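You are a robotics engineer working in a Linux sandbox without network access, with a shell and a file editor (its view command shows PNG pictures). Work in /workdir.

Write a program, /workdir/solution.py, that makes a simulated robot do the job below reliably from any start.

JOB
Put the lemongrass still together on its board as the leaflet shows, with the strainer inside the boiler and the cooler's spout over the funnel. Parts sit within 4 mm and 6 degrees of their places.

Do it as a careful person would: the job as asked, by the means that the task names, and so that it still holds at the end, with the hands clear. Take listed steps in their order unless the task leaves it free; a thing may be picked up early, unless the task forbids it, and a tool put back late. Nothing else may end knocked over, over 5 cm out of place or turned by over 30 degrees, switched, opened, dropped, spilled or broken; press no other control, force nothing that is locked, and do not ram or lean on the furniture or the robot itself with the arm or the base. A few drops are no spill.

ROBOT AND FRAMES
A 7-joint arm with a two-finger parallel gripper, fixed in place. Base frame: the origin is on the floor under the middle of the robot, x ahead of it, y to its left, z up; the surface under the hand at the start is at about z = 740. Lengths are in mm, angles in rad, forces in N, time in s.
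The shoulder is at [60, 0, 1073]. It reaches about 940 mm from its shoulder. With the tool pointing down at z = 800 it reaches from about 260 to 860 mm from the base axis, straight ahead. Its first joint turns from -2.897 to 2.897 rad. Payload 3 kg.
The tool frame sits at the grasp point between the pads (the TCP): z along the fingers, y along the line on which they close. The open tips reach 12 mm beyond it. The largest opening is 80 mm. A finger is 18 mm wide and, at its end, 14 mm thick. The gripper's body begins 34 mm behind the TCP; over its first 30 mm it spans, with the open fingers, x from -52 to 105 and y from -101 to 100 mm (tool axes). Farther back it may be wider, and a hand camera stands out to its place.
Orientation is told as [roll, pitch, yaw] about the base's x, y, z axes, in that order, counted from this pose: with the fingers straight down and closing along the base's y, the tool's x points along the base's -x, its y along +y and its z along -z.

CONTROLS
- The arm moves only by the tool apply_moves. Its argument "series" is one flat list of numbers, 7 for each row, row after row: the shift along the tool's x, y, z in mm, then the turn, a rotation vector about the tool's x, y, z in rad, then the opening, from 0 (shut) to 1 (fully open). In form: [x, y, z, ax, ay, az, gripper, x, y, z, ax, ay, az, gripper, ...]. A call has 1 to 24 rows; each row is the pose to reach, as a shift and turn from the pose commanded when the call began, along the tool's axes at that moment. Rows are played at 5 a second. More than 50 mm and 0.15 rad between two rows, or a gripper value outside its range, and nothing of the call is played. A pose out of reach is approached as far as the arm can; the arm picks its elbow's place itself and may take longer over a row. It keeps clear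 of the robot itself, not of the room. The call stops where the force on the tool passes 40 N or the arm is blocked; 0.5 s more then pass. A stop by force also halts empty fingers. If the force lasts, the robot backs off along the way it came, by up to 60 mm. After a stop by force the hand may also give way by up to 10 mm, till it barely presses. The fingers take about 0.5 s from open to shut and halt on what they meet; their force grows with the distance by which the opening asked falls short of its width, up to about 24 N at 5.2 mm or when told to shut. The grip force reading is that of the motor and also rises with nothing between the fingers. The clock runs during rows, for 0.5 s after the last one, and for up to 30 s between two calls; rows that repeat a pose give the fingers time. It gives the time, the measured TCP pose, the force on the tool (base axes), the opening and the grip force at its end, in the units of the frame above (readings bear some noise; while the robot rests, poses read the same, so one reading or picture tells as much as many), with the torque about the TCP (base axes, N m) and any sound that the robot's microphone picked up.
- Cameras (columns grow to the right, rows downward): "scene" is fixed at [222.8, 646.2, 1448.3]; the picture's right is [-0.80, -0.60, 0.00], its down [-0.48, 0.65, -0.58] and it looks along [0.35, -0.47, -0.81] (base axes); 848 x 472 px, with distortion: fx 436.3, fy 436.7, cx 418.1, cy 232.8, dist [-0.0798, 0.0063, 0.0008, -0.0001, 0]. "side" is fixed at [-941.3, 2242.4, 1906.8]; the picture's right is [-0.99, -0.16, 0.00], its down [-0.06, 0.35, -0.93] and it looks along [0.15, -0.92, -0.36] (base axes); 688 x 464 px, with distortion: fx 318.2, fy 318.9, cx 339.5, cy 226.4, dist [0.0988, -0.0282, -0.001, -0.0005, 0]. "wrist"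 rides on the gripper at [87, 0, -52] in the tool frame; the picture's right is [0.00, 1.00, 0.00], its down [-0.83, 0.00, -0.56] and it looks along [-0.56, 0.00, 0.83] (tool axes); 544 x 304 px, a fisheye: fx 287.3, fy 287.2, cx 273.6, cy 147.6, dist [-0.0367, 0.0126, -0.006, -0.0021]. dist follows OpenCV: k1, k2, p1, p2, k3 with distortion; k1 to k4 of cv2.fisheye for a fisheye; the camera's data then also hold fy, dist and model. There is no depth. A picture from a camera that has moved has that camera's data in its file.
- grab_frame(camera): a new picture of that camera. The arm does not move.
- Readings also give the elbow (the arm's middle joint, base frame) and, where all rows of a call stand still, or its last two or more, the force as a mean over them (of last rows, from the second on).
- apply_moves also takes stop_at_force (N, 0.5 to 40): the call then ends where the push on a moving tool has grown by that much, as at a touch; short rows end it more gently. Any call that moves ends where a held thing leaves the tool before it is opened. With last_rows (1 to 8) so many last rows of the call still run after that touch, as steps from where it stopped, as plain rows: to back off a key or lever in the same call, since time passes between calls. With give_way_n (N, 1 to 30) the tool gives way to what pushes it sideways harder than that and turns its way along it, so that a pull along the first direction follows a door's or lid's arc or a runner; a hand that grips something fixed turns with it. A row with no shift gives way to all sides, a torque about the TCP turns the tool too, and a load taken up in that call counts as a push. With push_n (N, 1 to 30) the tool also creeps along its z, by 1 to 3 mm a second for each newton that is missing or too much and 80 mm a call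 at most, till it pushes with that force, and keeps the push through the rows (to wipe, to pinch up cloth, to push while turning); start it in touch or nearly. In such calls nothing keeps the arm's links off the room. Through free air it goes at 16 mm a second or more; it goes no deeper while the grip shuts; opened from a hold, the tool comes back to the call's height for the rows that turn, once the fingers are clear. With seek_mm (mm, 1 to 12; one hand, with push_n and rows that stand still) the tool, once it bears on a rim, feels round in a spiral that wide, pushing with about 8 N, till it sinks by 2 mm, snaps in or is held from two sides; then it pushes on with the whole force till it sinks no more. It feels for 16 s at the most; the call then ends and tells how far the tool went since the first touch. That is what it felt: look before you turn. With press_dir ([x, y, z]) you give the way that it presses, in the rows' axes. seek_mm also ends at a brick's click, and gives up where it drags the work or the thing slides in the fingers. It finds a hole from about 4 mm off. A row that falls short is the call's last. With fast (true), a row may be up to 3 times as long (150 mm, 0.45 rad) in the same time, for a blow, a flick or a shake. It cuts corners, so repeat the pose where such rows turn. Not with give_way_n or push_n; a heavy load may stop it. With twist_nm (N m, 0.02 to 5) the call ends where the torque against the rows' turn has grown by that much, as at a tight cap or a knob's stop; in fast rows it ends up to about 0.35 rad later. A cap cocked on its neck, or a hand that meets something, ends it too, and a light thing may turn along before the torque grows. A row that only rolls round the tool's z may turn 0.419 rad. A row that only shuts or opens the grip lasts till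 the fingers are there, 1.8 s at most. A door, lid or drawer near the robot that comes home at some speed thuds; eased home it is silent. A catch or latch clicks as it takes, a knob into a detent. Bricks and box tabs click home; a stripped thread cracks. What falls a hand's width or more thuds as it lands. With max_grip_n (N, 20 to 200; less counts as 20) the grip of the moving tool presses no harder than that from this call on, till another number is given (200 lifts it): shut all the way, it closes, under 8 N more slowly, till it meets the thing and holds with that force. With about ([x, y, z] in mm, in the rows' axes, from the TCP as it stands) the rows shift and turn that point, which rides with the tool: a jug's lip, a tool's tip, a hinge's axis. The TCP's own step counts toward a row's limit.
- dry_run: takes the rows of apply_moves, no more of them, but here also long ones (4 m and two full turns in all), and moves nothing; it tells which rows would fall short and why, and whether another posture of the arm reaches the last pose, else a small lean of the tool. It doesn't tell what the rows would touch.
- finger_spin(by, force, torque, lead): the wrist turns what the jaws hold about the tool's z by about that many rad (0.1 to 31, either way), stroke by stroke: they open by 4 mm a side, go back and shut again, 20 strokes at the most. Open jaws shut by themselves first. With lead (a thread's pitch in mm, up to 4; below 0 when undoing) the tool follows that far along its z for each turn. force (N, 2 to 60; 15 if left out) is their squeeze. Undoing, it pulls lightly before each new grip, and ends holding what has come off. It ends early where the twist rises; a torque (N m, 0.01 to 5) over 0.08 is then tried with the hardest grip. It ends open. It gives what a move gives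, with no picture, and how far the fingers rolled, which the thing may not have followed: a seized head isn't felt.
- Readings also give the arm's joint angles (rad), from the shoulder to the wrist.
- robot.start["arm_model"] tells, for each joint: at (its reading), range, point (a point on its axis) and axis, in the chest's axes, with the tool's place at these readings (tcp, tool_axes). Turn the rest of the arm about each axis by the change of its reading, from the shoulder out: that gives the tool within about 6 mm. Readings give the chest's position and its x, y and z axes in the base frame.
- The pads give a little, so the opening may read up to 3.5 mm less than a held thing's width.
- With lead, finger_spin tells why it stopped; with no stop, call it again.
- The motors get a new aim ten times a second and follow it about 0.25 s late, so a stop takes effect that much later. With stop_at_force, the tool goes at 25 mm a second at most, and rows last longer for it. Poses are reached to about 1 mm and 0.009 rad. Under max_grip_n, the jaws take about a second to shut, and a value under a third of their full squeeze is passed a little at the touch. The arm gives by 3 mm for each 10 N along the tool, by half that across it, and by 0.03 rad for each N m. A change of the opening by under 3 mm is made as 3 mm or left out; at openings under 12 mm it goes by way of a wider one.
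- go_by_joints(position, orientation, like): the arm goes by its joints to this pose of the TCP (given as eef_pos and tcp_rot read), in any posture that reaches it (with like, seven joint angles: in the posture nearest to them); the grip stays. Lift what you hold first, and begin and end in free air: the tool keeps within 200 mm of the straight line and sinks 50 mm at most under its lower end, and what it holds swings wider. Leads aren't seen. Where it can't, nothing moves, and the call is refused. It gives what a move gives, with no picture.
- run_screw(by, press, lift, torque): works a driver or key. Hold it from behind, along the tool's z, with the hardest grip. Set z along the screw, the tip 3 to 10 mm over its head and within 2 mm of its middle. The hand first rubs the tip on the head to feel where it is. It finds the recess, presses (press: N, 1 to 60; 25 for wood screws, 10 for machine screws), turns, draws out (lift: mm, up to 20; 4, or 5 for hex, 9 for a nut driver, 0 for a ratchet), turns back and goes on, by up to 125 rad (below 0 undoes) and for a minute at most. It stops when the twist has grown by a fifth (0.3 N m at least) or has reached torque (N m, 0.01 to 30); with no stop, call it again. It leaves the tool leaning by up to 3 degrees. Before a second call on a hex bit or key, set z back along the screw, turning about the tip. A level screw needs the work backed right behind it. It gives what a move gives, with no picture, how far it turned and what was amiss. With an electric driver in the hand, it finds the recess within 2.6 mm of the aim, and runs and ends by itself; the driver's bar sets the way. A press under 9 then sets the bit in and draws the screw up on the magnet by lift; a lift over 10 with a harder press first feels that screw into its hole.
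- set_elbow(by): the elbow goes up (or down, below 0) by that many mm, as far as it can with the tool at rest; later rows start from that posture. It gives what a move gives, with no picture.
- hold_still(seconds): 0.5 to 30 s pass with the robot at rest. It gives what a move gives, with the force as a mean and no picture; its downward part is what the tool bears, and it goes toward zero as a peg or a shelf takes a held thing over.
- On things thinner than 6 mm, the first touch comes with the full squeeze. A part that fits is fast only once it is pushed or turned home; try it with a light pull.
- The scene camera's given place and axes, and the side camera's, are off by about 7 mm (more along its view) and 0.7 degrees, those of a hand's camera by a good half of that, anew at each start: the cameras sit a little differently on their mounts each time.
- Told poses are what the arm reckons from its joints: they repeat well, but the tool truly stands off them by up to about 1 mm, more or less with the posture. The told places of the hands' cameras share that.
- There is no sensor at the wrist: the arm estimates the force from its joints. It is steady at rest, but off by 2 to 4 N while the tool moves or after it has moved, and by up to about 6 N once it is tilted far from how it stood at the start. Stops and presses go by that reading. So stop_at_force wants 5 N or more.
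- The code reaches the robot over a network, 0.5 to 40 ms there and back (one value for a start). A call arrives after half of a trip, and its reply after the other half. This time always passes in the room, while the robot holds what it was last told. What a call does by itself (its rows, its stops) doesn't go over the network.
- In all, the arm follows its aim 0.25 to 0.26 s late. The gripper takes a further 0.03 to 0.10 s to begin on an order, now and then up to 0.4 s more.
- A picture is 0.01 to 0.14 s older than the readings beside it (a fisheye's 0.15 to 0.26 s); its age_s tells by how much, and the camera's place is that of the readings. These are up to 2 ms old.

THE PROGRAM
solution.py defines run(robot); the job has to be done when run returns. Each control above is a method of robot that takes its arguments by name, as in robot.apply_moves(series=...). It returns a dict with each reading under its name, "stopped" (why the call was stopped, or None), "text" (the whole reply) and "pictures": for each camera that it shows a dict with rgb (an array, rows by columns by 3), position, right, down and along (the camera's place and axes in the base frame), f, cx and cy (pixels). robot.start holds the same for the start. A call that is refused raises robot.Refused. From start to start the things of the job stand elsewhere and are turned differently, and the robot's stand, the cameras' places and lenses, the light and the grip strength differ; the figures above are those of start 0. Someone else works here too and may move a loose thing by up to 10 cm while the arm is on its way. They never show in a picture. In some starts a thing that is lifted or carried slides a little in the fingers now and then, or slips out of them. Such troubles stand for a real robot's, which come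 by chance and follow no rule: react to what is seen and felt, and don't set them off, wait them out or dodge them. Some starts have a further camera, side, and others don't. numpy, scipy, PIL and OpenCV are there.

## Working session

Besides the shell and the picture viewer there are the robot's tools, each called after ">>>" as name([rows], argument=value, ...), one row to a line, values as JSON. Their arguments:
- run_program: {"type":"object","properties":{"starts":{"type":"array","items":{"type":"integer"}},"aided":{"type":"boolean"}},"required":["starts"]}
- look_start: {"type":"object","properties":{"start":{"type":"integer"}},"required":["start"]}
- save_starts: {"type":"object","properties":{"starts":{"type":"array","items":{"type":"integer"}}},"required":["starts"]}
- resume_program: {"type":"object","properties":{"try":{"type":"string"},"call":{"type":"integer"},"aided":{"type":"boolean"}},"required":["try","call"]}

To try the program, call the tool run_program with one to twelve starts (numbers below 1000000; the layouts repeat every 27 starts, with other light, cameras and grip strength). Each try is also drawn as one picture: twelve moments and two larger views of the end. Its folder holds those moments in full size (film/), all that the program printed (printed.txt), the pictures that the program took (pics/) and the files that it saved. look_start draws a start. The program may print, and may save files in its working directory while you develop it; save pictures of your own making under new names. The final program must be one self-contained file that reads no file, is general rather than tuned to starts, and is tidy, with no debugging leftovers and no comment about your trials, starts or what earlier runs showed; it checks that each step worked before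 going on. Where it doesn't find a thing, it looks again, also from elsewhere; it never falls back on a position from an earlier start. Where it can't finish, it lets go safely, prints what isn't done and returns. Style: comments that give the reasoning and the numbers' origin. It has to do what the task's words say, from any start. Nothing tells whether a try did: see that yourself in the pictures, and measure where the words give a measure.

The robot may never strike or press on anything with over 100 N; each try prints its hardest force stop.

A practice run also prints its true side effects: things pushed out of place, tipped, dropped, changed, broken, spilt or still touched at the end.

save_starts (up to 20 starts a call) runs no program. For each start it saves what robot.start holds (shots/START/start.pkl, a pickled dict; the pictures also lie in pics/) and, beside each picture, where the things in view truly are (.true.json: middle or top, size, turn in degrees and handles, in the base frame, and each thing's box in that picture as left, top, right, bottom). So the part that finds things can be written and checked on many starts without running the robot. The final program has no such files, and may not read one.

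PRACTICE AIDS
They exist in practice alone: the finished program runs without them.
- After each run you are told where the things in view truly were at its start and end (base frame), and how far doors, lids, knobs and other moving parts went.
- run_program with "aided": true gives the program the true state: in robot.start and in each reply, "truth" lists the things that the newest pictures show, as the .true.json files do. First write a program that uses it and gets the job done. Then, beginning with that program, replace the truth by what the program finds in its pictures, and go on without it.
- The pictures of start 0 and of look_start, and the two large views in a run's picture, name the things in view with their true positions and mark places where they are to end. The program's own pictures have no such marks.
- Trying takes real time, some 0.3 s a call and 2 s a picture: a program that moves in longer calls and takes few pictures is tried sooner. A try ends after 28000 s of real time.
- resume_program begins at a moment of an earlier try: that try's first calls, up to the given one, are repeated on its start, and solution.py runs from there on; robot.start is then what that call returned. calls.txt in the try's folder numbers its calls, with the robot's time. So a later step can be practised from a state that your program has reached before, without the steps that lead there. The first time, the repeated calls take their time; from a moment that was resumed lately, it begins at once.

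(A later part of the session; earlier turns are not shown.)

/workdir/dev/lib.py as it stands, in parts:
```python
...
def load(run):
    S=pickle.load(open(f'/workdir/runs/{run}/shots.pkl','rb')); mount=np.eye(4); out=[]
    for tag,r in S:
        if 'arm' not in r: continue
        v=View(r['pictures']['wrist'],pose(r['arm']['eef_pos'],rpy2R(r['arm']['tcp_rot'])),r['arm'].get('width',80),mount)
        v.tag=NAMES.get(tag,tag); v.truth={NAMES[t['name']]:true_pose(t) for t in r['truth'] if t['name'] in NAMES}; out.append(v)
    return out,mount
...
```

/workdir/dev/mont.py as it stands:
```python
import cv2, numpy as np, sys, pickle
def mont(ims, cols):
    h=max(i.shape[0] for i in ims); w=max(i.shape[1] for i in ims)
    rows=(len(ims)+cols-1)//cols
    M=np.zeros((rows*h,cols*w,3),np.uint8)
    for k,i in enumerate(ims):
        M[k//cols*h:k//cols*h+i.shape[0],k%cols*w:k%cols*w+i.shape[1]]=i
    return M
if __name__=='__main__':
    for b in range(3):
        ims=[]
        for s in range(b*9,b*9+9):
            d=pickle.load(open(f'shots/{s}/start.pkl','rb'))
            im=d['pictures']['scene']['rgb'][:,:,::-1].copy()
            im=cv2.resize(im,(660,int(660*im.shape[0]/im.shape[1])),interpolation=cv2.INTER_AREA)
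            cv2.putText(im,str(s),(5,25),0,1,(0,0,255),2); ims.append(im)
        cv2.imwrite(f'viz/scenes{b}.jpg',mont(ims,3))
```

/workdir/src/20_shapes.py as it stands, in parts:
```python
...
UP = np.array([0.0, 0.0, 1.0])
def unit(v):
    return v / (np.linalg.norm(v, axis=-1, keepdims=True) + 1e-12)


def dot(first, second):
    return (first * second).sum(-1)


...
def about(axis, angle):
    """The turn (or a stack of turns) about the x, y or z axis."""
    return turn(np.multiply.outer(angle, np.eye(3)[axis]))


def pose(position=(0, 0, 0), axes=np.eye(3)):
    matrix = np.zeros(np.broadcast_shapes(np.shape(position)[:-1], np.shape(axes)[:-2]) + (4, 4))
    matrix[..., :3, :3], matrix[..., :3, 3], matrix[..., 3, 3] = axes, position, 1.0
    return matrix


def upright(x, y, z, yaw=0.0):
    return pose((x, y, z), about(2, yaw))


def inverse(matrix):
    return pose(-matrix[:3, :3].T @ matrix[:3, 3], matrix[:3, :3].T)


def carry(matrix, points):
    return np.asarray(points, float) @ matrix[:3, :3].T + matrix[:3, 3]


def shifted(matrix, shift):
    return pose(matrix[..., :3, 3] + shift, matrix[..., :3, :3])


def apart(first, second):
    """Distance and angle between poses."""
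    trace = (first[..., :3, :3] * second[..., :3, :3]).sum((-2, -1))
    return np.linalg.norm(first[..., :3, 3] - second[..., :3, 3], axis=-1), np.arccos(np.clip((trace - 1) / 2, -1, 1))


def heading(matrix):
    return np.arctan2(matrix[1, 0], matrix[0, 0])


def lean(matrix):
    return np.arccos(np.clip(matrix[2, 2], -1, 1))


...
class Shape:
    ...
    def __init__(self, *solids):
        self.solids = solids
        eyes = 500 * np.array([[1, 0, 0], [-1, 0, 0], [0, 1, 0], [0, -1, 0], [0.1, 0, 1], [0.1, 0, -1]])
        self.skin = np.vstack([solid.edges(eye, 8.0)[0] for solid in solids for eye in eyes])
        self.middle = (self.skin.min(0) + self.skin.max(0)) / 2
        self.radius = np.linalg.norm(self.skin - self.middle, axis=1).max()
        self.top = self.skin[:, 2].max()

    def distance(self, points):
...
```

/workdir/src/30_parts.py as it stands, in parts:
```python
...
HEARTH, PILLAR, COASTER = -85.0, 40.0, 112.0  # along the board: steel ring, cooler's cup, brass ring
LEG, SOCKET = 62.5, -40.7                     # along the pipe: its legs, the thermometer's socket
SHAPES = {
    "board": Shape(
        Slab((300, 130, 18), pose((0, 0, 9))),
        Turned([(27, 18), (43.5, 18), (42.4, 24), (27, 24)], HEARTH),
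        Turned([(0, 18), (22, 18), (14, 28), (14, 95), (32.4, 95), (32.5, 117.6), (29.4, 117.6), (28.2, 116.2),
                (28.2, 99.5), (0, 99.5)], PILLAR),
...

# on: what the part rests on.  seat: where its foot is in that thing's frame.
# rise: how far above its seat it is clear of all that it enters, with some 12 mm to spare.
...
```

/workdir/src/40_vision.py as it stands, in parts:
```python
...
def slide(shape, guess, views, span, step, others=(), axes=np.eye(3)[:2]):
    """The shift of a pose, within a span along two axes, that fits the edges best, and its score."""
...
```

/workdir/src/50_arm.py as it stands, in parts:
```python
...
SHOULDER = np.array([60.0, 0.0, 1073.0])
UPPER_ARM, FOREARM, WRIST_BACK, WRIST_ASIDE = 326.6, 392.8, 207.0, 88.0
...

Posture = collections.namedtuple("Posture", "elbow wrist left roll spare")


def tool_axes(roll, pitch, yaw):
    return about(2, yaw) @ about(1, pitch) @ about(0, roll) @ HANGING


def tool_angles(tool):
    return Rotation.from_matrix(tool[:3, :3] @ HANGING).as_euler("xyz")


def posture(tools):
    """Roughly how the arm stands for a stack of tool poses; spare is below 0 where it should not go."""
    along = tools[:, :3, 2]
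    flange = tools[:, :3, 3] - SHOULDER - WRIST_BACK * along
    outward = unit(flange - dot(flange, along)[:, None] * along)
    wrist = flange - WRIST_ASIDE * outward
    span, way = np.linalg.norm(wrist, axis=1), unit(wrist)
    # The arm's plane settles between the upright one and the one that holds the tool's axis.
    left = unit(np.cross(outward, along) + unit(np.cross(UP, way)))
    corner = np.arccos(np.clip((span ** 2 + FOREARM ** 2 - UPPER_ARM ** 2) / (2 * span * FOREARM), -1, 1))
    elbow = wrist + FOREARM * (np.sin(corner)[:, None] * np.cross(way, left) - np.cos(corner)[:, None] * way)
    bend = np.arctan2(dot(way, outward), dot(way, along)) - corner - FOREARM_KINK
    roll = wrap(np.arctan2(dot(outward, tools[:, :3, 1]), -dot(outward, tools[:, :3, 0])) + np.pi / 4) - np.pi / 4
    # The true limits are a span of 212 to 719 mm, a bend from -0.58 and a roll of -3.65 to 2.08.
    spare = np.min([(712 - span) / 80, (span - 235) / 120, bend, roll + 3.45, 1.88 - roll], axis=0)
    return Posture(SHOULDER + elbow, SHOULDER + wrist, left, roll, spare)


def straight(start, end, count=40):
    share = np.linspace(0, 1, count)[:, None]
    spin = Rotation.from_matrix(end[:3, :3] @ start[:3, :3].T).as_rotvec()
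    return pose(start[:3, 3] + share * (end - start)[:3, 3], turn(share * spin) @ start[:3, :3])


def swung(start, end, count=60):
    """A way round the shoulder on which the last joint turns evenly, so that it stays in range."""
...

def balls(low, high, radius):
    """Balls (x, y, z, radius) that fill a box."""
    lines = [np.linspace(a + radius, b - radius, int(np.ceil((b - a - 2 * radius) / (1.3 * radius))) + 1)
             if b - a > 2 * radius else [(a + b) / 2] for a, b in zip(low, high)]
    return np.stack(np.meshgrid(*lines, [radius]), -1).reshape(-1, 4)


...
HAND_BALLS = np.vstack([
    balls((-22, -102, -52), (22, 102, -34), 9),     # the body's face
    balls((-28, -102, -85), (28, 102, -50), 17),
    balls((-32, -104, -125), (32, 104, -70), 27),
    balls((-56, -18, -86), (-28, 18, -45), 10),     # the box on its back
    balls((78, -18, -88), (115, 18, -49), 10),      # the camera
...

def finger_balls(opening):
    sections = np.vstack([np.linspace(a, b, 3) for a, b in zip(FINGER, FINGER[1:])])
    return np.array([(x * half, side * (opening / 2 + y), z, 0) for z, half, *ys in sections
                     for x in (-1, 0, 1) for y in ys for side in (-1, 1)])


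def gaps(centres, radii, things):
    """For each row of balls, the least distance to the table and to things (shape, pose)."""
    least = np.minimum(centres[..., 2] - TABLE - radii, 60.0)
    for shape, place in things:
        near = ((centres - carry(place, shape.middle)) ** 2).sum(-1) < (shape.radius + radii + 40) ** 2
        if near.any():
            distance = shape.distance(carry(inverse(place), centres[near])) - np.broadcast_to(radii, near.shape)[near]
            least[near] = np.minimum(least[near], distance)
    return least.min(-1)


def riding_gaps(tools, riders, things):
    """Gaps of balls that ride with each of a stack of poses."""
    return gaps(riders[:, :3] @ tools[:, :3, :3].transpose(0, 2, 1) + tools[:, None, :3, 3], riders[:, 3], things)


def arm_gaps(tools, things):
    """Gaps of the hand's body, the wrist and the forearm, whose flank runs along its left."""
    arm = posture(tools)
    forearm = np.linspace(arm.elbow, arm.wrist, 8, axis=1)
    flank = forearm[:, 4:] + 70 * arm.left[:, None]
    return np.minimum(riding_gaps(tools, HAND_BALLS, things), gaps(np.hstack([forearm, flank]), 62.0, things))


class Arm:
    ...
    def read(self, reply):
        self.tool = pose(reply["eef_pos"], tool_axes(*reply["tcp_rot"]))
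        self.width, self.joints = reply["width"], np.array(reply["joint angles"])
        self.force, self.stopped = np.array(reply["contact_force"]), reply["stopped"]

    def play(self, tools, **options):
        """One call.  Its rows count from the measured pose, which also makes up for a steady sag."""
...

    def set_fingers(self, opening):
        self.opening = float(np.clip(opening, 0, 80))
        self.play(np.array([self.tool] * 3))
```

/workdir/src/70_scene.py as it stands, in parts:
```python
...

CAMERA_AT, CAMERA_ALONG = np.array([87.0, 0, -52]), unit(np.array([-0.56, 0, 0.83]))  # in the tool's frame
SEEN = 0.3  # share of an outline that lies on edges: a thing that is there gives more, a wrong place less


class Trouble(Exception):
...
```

```bash
cd /workdir && cp -r src dev/src_v1 && cat > src/10_head.py <<'E'
"""Put the lemongrass still together on its board.

The wrist camera finds every thing by fitting its known shape to the edges in a few pictures.
Each part is taken, carried low over the table, lined up with its seat in one picture that
shows both, and lowered until it bears.  Whatever has moved or fallen is sought and taken anew.
"""

import collections
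import functools
import itertools

import cv2
import numpy as np
from scipy import ndimage
from scipy.spatial.transform import Rotation, Slerp

TABLE = 740.0  # height of the table's top
# A finger's sections from tip to root: tool z, half width in x, inner and outer face beyond the opening.
FINGER = [(12, 9, 0, 14), (-9, 10, 0, 15), (-12, 10, 6, 18), (-34, 12, 10, 27)]
E
python3 - <<'E'
s=open('src/20_shapes.py').read()
s=s.replace('''def lean(matrix):
    return np.arccos(np.clip(matrix[2, 2], -1, 1))
''','''def lean(matrix):
    return np.arccos(np.clip(matrix[..., 2, 2], -1, 1))
''')
s=s.replace('''        self.top = self.skin[:, 2].max()
''','')
s+='''

class Beyond:
    """All that lies behind a pose's x-y plane: the table under its top, or a wall."""

    middle, radius = np.zeros(3), np.inf

    @staticmethod
    def distance(points):
        return points[..., 2]
'''
open('src/20_shapes.py','w').write(s)

s=open('src/30_parts.py').read()
a=s.index('# on: what')
s=s[:a]+'''
def hold(height, width, x=0.0, y=0.0, tilt=0.0):
    """Where the fingers may take a part: the frame of a short round band, and its width."""
    return pose((x, y, height), about(1, tilt)), width


# on: what the part rests on.  seat: where its foot is in that thing's frame.
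# rise: how far above its seat it is clear of all that it enters, with some 12 mm to spare.
# round: whether any turn about its axis is as good.  holds: the best first.
Part = collections.namedtuple("Part", "on seat rise round holds")
PARTS = {  # in the leaflet's order
    "lamp": Part("board", (HEARTH, 0, 18), 20, True, [hold(15, 49.5)]),
    "stand": Part("board", (HEARTH, 0, 18), 48, True, [hold(40, 3, y=46.5), hold(40, 3, y=-46.5)]),
    "boiler": Part("stand", (0, 0, 41), 22, True, [hold(72, 55)]),
    "strainer": Part("boiler", (0, 0, 40), 53, True, [hold(53, 12), hold(25, 45)]),
    "dome": Part("boiler", (0, 0, 62), 53, True, [hold(73.5, 24), hold(10, 65.5)]),
    "bottle": Part("board", (COASTER, 0, 18), 20, True, [hold(52, 19), hold(26, 39)]),
    "funnel": Part("bottle", (0, 0, 43), 28, True, [hold(33, 40), hold(6, 7.2)]),
    "cooler": Part("board", (PILLAR, 0, 100), 30, False, [hold(74, 53.6), hold(96.5, 24), hold(50, 53.6)]),
    "pipe": Part("dome", (LEG, 0, 68), 27, False, [hold(36, 11.4, tilt=np.pi / 2), hold(52, 16, x=SOCKET)]),
    "thermometer": Part("pipe", (SOCKET, 0, 46), 25, True, [hold(26, 36), hold(9, 5.2)]),
}
# The part that has to come off before this one can go in or out.
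UNDER = {"lamp": "stand", "stand": "boiler", "boiler": "strainer", "strainer": "dome", "dome": "pipe",
         "bottle": "funnel", "funnel": "cooler", "cooler": "pipe", "pipe": "thermometer"}


def is_round(name):
    return name in PARTS and PARTS[name].round


def supports(name):
    return ("dome", "cooler") if name == "pipe" else (PARTS[name].on,)


def seat_of(name, at):
    """Where a part belongs, given where the things under it are."""
    part = PARTS[name]
    if name == "pipe":  # its legs share out whatever the two necks are off
        dome, cooler = carry(at["dome"], (0, 0, part.seat[2])), carry(at["cooler"], (0, 0, 89))
        return upright(*(dome + cooler) / 2, np.arctan2(*(cooler - dome)[1::-1]))
    return upright(*carry(at[part.on], part.seat), heading(at["board"]))


def misfit(name, place, goal):
    """Distance and angle between two poses of a part, leaving aside a round part's spin."""
    distance, angle = apart(place, goal)
    return distance, lean(inverse(goal) @ place) if is_round(name) else angle
'''
open('src/30_parts.py','w').write(s)

s=open('src/50_arm.py').read()
a=s.index('def finger_balls'); b=s.index('def riding_gaps')
s=s[:a]+'''def finger_balls(opening):
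    sections = np.vstack([np.linspace(a, b, count, endpoint=False)
                          for a, b, count in zip(FINGER, FINGER[1:], (4, 1, 2))] + [FINGER[-1]])
    return np.array([(x * half, side * (opening / 2 + y), z, 0) for z, half, inner, outer in sections
                     for x in (-1, 0, 1) for y in np.linspace(inner, outer, 4 if z > 10 else 2) for side in (-1, 1)])


def gaps(centres, radii, things):
    """For each row of balls, the least distance to things (shape, pose), as far as it is under 40 mm."""
    least = np.full(centres.shape[:-1], 40.0)
    radii = np.broadcast_to(radii, least.shape)
    middles = centres.mean(-2)
    spread = (np.linalg.norm(centres - middles[..., None, :], axis=-1) + radii).max(-1, initial=0)
    for shape, place in things:
        middle = carry(place, shape.middle)
        near = np.zeros(least.shape, bool)
        rows = np.linalg.norm(middles - middle, axis=-1) < spread + shape.radius + 40
        near[rows] = ((centres[rows] - middle) ** 2).sum(-1) < (shape.radius + radii[rows] + 40) ** 2
        if near.any():
            least[near] = np.minimum(least[near], shape.distance(carry(inverse(place), centres[near])) - radii[near])
    return least.min(-1)


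'''+s[b:]
s=s.replace('''    def set_fingers(self, opening):
        self.opening = float(np.clip(opening, 0, 80))
        self.play(np.array([self.tool] * 3))
''','''    def set_fingers(self, opening):
        self.opening = float(np.clip(opening, 0, 80))
        self.play(np.array([self.tool] * 3))

    def wound_up(self):
        """With the upper arm near upright, joints 1 and 3 turn against each other until one runs out."""
        return abs(self.joints[2]) > 0.5

    def unwind(self):
        """Bring joint 3 back to its middle; the hand has to be in free air."""
        x, y, _ = self.tool[:3, 3] - WRIST_BACK * self.tool[:3, 2] - SHOULDER
        like = np.array([np.arctan2(y, x), self.joints[1], 0, self.joints[3], 0, *self.joints[5:]])
        self.read(self.robot.go_by_joints(position=self.tool[:3, 3].tolist(),
                                          orientation=tool_angles(self.tool).tolist(), like=like.tolist()))
''')
s=s.replace('''def balls(low''','''def outward(bearing, radius, height, pitch=0.0):
    """A tool pose that faces away from the shoulder."""
    return pose((SHOULDER[0] + radius * np.cos(bearing), radius * np.sin(bearing), height), tool_axes(0, pitch, bearing))


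def balls(low''')
s=s.replace('''    outward = unit(flange - dot(flange, along)[:, None] * along)
    wrist = flange - WRIST_ASIDE * outward''','''    aside = unit(flange - dot(flange, along)[:, None] * along)
    wrist = flange - WRIST_ASIDE * aside''').replace('np.cross(outward, along)','np.cross(aside, along)').replace('dot(way, outward)','dot(way, aside)').replace('dot(outward, tools','dot(aside, tools')
s=s.replace('''

Posture = ''','''
CAMERA_AT, CAMERA_ALONG = np.array([87.0, 0, -52]), unit(np.array([-0.56, 0, 0.83]))  # in the tool's frame

Posture = ''',1)
open('src/50_arm.py','w').write(s)
E
cat > src/60_plan.py <<'E'

# ----------------------------------------------------------------------------
# Choosing grips and ways.  Costs are plain numbers: about 3 is easy, 10 barely does.
# ----------------------------------------------------------------------------

SPINS = pose(axes=about(2, np.radians(np.arange(0, 360, 15))))
STANDOFF = 80.0  # from this far back the camera looks straight at what the fingers will take
LIFT = 25.0      # draws a stem out of the drilled block with room to spare
ROOM = 20.0      # kept round the hand and its load on their way
# Where on the pads (tool x, z) the middle of a hold may lie: the deeper, the farther a part can slide.
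PAD_SPOTS = [(0, -2), (0, 1), (0, 4), (0, 6), (0, 8), (-4, 8), (4, 8)]

# cost: of taking and of leaving.  place: the part's pose.  tool: the tool's pose in the part's frame.
Grip = collections.namedtuple("Grip", "cost place tool width opening")
NO_GRIP = Grip(np.inf, None, None, 0, 0)


def backed(tools, distance):
    return tools @ pose((0, 0, -distance))


def spun(name, place):
    """A pose and those that are the same to a round part, one of them with its y axis level."""
    if not is_round(name):
        return place[None]
    bearing = np.arctan2(place[1, 2], place[0, 2]) if lean(place) > 0.01 else heading(place)
    return pose(place[:3, 3], about(2, bearing) @ about(1, lean(place))) @ SPINS


@functools.cache
def grips(name, spare):
    """For each hold, the tool's poses (in the part's frame) in which only the pads touch, and their costs."""
    found, part = [], [(SHAPES[name], np.eye(4))]
    leans = pose(axes=tool_axes(0, np.radians(np.arange(-140, 141, 10)), 0))
    spots = np.insert(np.array(PAD_SPOTS, float), 1, 0, axis=1)
    for rank, (frame, width) in enumerate(PARTS[name].holds):
        tools = frame @ SPINS[:1 if is_round(name) else None, None, None] @ leans[:, None] @ pose(-spots)
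        cost = np.broadcast_to(2 * (rank > 0 and frame[1, 3] == 0) + (spots[:, 2] + 2 + abs(spots[:, 0])) / 5,
                               tools.shape[:3])
        tools, cost, opening = tools.reshape(-1, 4, 4), cost.ravel(), min(width + 2 * spare, 80)
        hand = np.vstack([finger_balls(opening), HAND_BALLS])
        for riders, back in (finger_balls(width + 4), 0), (hand, 0), (hand, 13), (hand, 30):
            clear = riding_gaps(backed(tools, back), riders, part) > 1.4
            tools, cost = tools[clear], cost[clear]
        found.append((tools, cost, width, opening))
    return found


def stretch(tools, rise):
    """The cost of tool poses for the arm alone: infinite out of reach, and growing with the tool's lean."""
    flat = tools.reshape(-1, 4, 4)
    slant = np.pi - lean(flat)
    cost, fair = np.full(len(flat), np.inf), slant < 1.45
    spare = np.min([posture(station).spare for station in
                    (flat[fair], backed(flat[fair], STANDOFF), shifted(flat[fair], UP * rise))], axis=0)
    cost[fair] = np.where(spare < 0, np.inf, 2 * np.exp(-abs(spare) / 0.15) + 2 * slant[fair])
    return cost.reshape(tools.shape[:-2])


def strain(places, grip, opening, rise, things):
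    """The cost of taking or leaving a part at poses; infinite where it won't do.

    The hand comes and goes along its own axis when empty, and straight up or down by `rise` when loaded.
    """
    tools = places @ grip
    cost, fingers = stretch(tools, rise), finger_balls(opening)
    tight = np.zeros(cost.shape)
    for station in (tools, backed(tools, STANDOFF / 3), backed(tools, STANDOFF), shifted(tools, UP * rise)):
        alive = np.isfinite(cost + tight)
        body, tips = arm_gaps(station[alive], things), riding_gaps(station[alive], fingers, things)
        tight[alive] = np.maximum(tight[alive], np.where((body < 3) | (tips < 1), np.inf,
                                                         6 * np.exp(-abs(body) / 10) + 3 * np.exp(-abs(tips) / 4)))
    alive = np.isfinite(cost + tight)
    eyes = (tools @ pose(CAMERA_AT))[alive][:, :3, 3]
    feet = np.broadcast_to(places, tools.shape)[alive][:, :3, 3]
    sight = gaps(np.linspace(eyes, feet, 20, axis=1)[:, :-2] + UP * rise, 0.0, things)
    tight[alive] += np.clip(1 - sight / 15, 0, 1.5) * 4  # the camera has to see where the part's foot goes
    return cost + tight


def best_grip(name, place, goals, things, spare=9.0):
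    """The grip that suits best both for taking a part and for leaving it at one of some goals.

    spare: between each open finger and the part; 9 mm is more than a first look is ever off.
    """
    places, rise, best = spun(name, place), PARTS[name].rise, NO_GRIP
    for tools, own, width, opening in grips(name, spare):
        bound = own + stretch(places @ tools[:, None], LIFT).min(1)
        fair = np.isfinite(bound)
        bound[fair] += stretch(goals @ tools[fair, None], rise).min(1)
        order = np.argsort(bound)
        for batch in np.array_split(order, len(order) * (len(places) + len(goals)) // 200 + 1):
            batch = batch[bound[batch] < best.cost - 0.3]  # the easiest first, till none can beat the best
            if not len(batch):
                continue
            taking = strain(places, tools[batch, None], opening, LIFT, things)
            cost = own[batch] + taking.min(1)
            fair = cost < best.cost
            cost[fair] += strain(goals, tools[batch[fair], None], opening, rise, things).min(1)
            k = cost.argmin()
            if cost[k] < best.cost:
                best = Grip(cost[k], places[taking[k].argmin()], tools[batch[k]], width, opening)
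    return best


def route(start, end, riders, things, risk=None):
    """Legs of a way between two poses that keeps the arm and what rides with it clear; or None.

    With a load, `risk` tells what dropping it would cost along a path, and the way stays as low as it can.
    """
    def room(path):
        return np.minimum(arm_gaps(path, things), riding_gaps(path, riders, things))

    def effort(path):
        lengths, angles = apart(path[1:], path[:-1])
        return (np.maximum(lengths, 250 * angles) * (risk(path[1:]) if risk else 1)).sum()

    def harmless(leg):  # out of a tight spot, or into one, it gets no tighter
        clear = room(leg)
        return clear.min() > min(clear[0], ROOM) - 4 and posture(leg).spare.min() > -0.05

    def over(ground):
        """The lowest path with room above a line of poses, climbing by 2 in 1 at the most."""
        along = np.append(0, np.cumsum(np.linalg.norm(np.diff(ground[:, :2, 3], axis=0), axis=1) + 1))
        path = ground.copy()
        for _ in range(40):
            path[:, 2, 3] = (path[:, 2, 3] - 2 * abs(along - along[:, None])).max(1)
            lack = ROOM - room(path)
            if lack.max() <= 0:
                return path if posture(path).spare.min() > -0.05 else None
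            path[lack > 0, 2, 3] += np.minimum(lack[lack > 0] + 4, 40)
        return None

    for pulls in (0, 0), (70, 0), (0, 70), (70, 70), (160, 160):  # towards the robot, from under what overhangs
        first, last = (shifted(tool, pull * unit((SHOULDER - tool[:3, 3]) * [1, 1, 0]) + pull * UP / 2)
                       for tool, pull in zip((start, end), pulls))
        distance, angle = apart(first, last)
        middle = swung(first, last, int(distance / 15 + angle / 0.12) + 4)
        if risk:
            middle[1:-1, 2, 3] = TABLE + ROOM - (middle[1:-1, 2, :3] @ riders[:, :3].T).min(1)
        side = np.outer(np.sin(np.linspace(0, np.pi, len(middle))), unit(np.cross(UP, (last - first)[:3, 3])))
        ways = []
        for bulge in (0, 60, -60, 130, -130, 210, -210):
            path = over(shifted(middle, bulge * side)) if abs(bulge) <= distance and (risk or not ways) else None
            if path is not None:
                out, back = straight(start, path[0], 15), straight(end, path[-1], 15)
                if harmless(out) and harmless(back):
                    ways.append([out, path, back[::-1]])
        if ways:
            legs = min(ways, key=lambda legs: effort(np.vstack(legs)))
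            return [leg for leg in legs if max(apart(leg, leg[0])[0].max(), 50 * apart(leg[0], leg[-1])[1]) > 0.5]
    return None
E
cd dev && cat > t_plan.py <<'E'
from lib import *
import time
L=pickle.load(open('layouts.pkl','rb'))
t0=time.time()
print({n:[len(g[0]) for g in grips(n,9.0)] for n in PARTS},time.time()-t0)
for s in (map(int,sys.argv[1:]) if sys.argv[1:] else range(27)):
    at=dict(L[s]); out=[]; t0=time.time(); tr=0
    for n,p in PARTS.items():
        g=seat_of(n,at); goals=spun(n,g)
        if n in at:
            others=[(SHAPES[m],q) for m,q in at.items() if m!=n]+[(Beyond,pose((0,0,TABLE)))]
            b=best_grip(n,at[n],goals,others)
            if b.tool is None: out.append(n[:4]+':NONE')
            else:
                G=goals[strain(goals,b.tool,b.opening,p.rise,others).argmin()]; pick=b.place@b.tool
                sk=carry(inverse(b.tool),SHAPES[n].skin[::3]); riders=np.vstack([finger_balls(b.width),np.c_[sk,np.zeros(len(sk))]])
                t1=time.time(); r=route(shifted(pick,UP*15),shifted(G@b.tool,UP*p.rise),riders,others,lambda path:1+((path@inverse(b.tool))[:,2,3]-TABLE)/30); tr+=time.time()-t1
                out.append(f'{n[:2]}:{b.cost:.0f}/{np.degrees(np.pi-lean(b.tool)):.0f}'+('' if r else ' NOROUTE')+('*' if b.width!=p.holds[0][1] else ''))
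        at[n]=g
    print(s,' '.join(out),'%.0fs %.0fs'%(time.time()-t0,tr))
E
python3 t_plan.py
```

```text
{'lamp': [203], 'stand': [0, 0], 'boiler': [36], 'strainer': [49, 82], 'dome': [73, 24], 'bottle': [77, 192], 'funnel': [203, 16], 'cooler': [3642, 620, 1501], 'pipe': [2347, 1364], 'thermometer': [203, 20]} 8.16180419921875
0 la:4/0 stan:NONE bo:2/0 st:2/0 do:1/0 bo:4/20 fu:1/0 co:0/0 pi:2/10 th:9/30 7s 5s
1 la:5/0 stan:NONE bo:1/0 st:2/0 do:2/0 bo:4/20 fu:9/30 co:0/0 pi:4/18 th:3/20 8s 5s
2 la:4/0 stan:NONE bo:1/0 st:3/0 do:2/0 bo:4/20 fu:1/0 co:0/0 pipe:NONE th:2/20 7s 5s
3 la:3/0 stan:NONE bo:2/0 st:2/0 do:1/0 bo:4/20 fu:2/10 co:0/0 pi:2/15 th:1/0 9s 7s
4 la:4/0 stan:NONE bo:1/0 st:3/10 do:3/10 bo:4/20 fu:3/10 co:0/0 pi:0/0 ther:NONE 6s 4s
5 la:4/0 stan:NONE bo:2/0 st:2/0 do:1/0 bo:4/20 fu:2/10 co:0/0 pipe:NONE th:0/0 7s 5s
6 la:4/0 stan:NONE bo:1/0 st:2/0 do:1/0 bo:5/10 fu:6/40 co:0/0 pi:0/0 th:4/20 8s 5s
7 la:4/0 stan:NONE bo:2/0 st:2/0 do:4/30 bo:5/10 fu:1/0 co:0/0 pi:1/0 th:1/0 7s 5s
8 la:4/0 stan:NONE bo:2/0 st:2/0 do:1/0 bo:4/10 fu:3/0 co:0/0 pi:1/0 th:1/0 8s 6s
9 la:4/0 stan:NONE bo:2/0 st:3/0 do:1/0 bo:5/20 fu:2/0 co:0/0 pi:3/18 th:2/0 9s 7s
10 la:4/0 stan:NONE bo:2/0 st:2/0 do:1/0 bo:5/10 fu:1/0 co:0/0 pi:2/15 th:10/50 8s 5s
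11 la:5/0 stan:NONE bo:2/0 st:2/0 do:1/0 bo:5/20 fu:1/10 co:0/0 pi:0/0 th:0/0 8s 5s
12 la:4/0 stan:NONE bo:2/0 st:3/0 do:2/0 bo:4/20 fu:2/10 co:1/0 pi:0/0 th:8/20 7s 4s
13 la:4/0 stan:NONE bo:1/0 st:3/0 do:1/0 bo:4/20 fu:2/10 co:0/0 pi:0/0 th:3/20 6s 4s
14 la:4/0 stan:NONE bo:2/0 st:2/0 do:1/0 bo:4/20 fu:2/0 co:0/0 pi:1/0 th:3/20 7s 6s
15 la:4/0 stan:NONE bo:1/0 st:3/0 do:2/10 bo:4/20 fu:1/0 co:0/0 pi:3/25 th:0/0 5s 4s
16 la:4/0 stan:NONE bo:1/0 st:2/0 do:2/0 bo:4/20 fu:1/0 co:0/0 pi:3/10 th:1/0 5s 4s
17 la:5/10 stan:NONE bo:2/0 st:2/0 do:1/0 bo:4/20 fu:1/0 co:1/0 pi:1/0 th:1/10 8s 6s
18 la:3/0 stan:NONE bo:2/0 st:2/0 do:3/10 bo:4/20 fu:1/0 co:0/0 pi:1/0 th:0/0 6s 5s
19 la:4/0 stan:NONE bo:1/0 st:2/0 do:3/20 bo:4/20 fu:2/10 co:1/0 pi:0/0 th:9/60 6s 5s
20 la:7/20 stan:NONE bo:1/0 st:2/0 do:4/20 bo:5/20 fu:2/10 co:0/0 pi:1/10 th:0/0 7s 5s
21 la:5/0 stan:NONE bo:2/0 st:3/0 do:2/0 bo:4/20 fu:1/0 co:1/0 pi:0/0 th:3/20 6s 4s
22 la:4/0 stan:NONE bo:1/0 st:6/30 do:1/0 bo:7/0 fu:1/0 co:0/0 pi:5/30 th:1/0 8s 6s
23 la:3/0 stan:NONE bo:1/0 st:2/0 do:1/0 bo:4/20 fu:1/0 co:0/0 pi:1/0 th:0/0 5s 4s
24 la:3/0 stan:NONE bo:1/0 st:2/0 do:3/20 bo:4/20 fu:3/10 co:0/0 pi:3/10* th:5/40 8s 6s
25 la:4/0 stan:NONE bo:2/0 st:2/0 do:1/0 bo:4/20 fu:1/0 co:0/0 pi:3/10* th:1/0 6s 4s
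26 la:4/0 stan:NONE bo:2/0 st:6/20 do:1/0 bo:6/0 fu:6/0 co:0/0 pi:0/0 th:1/10 11s 7s
```

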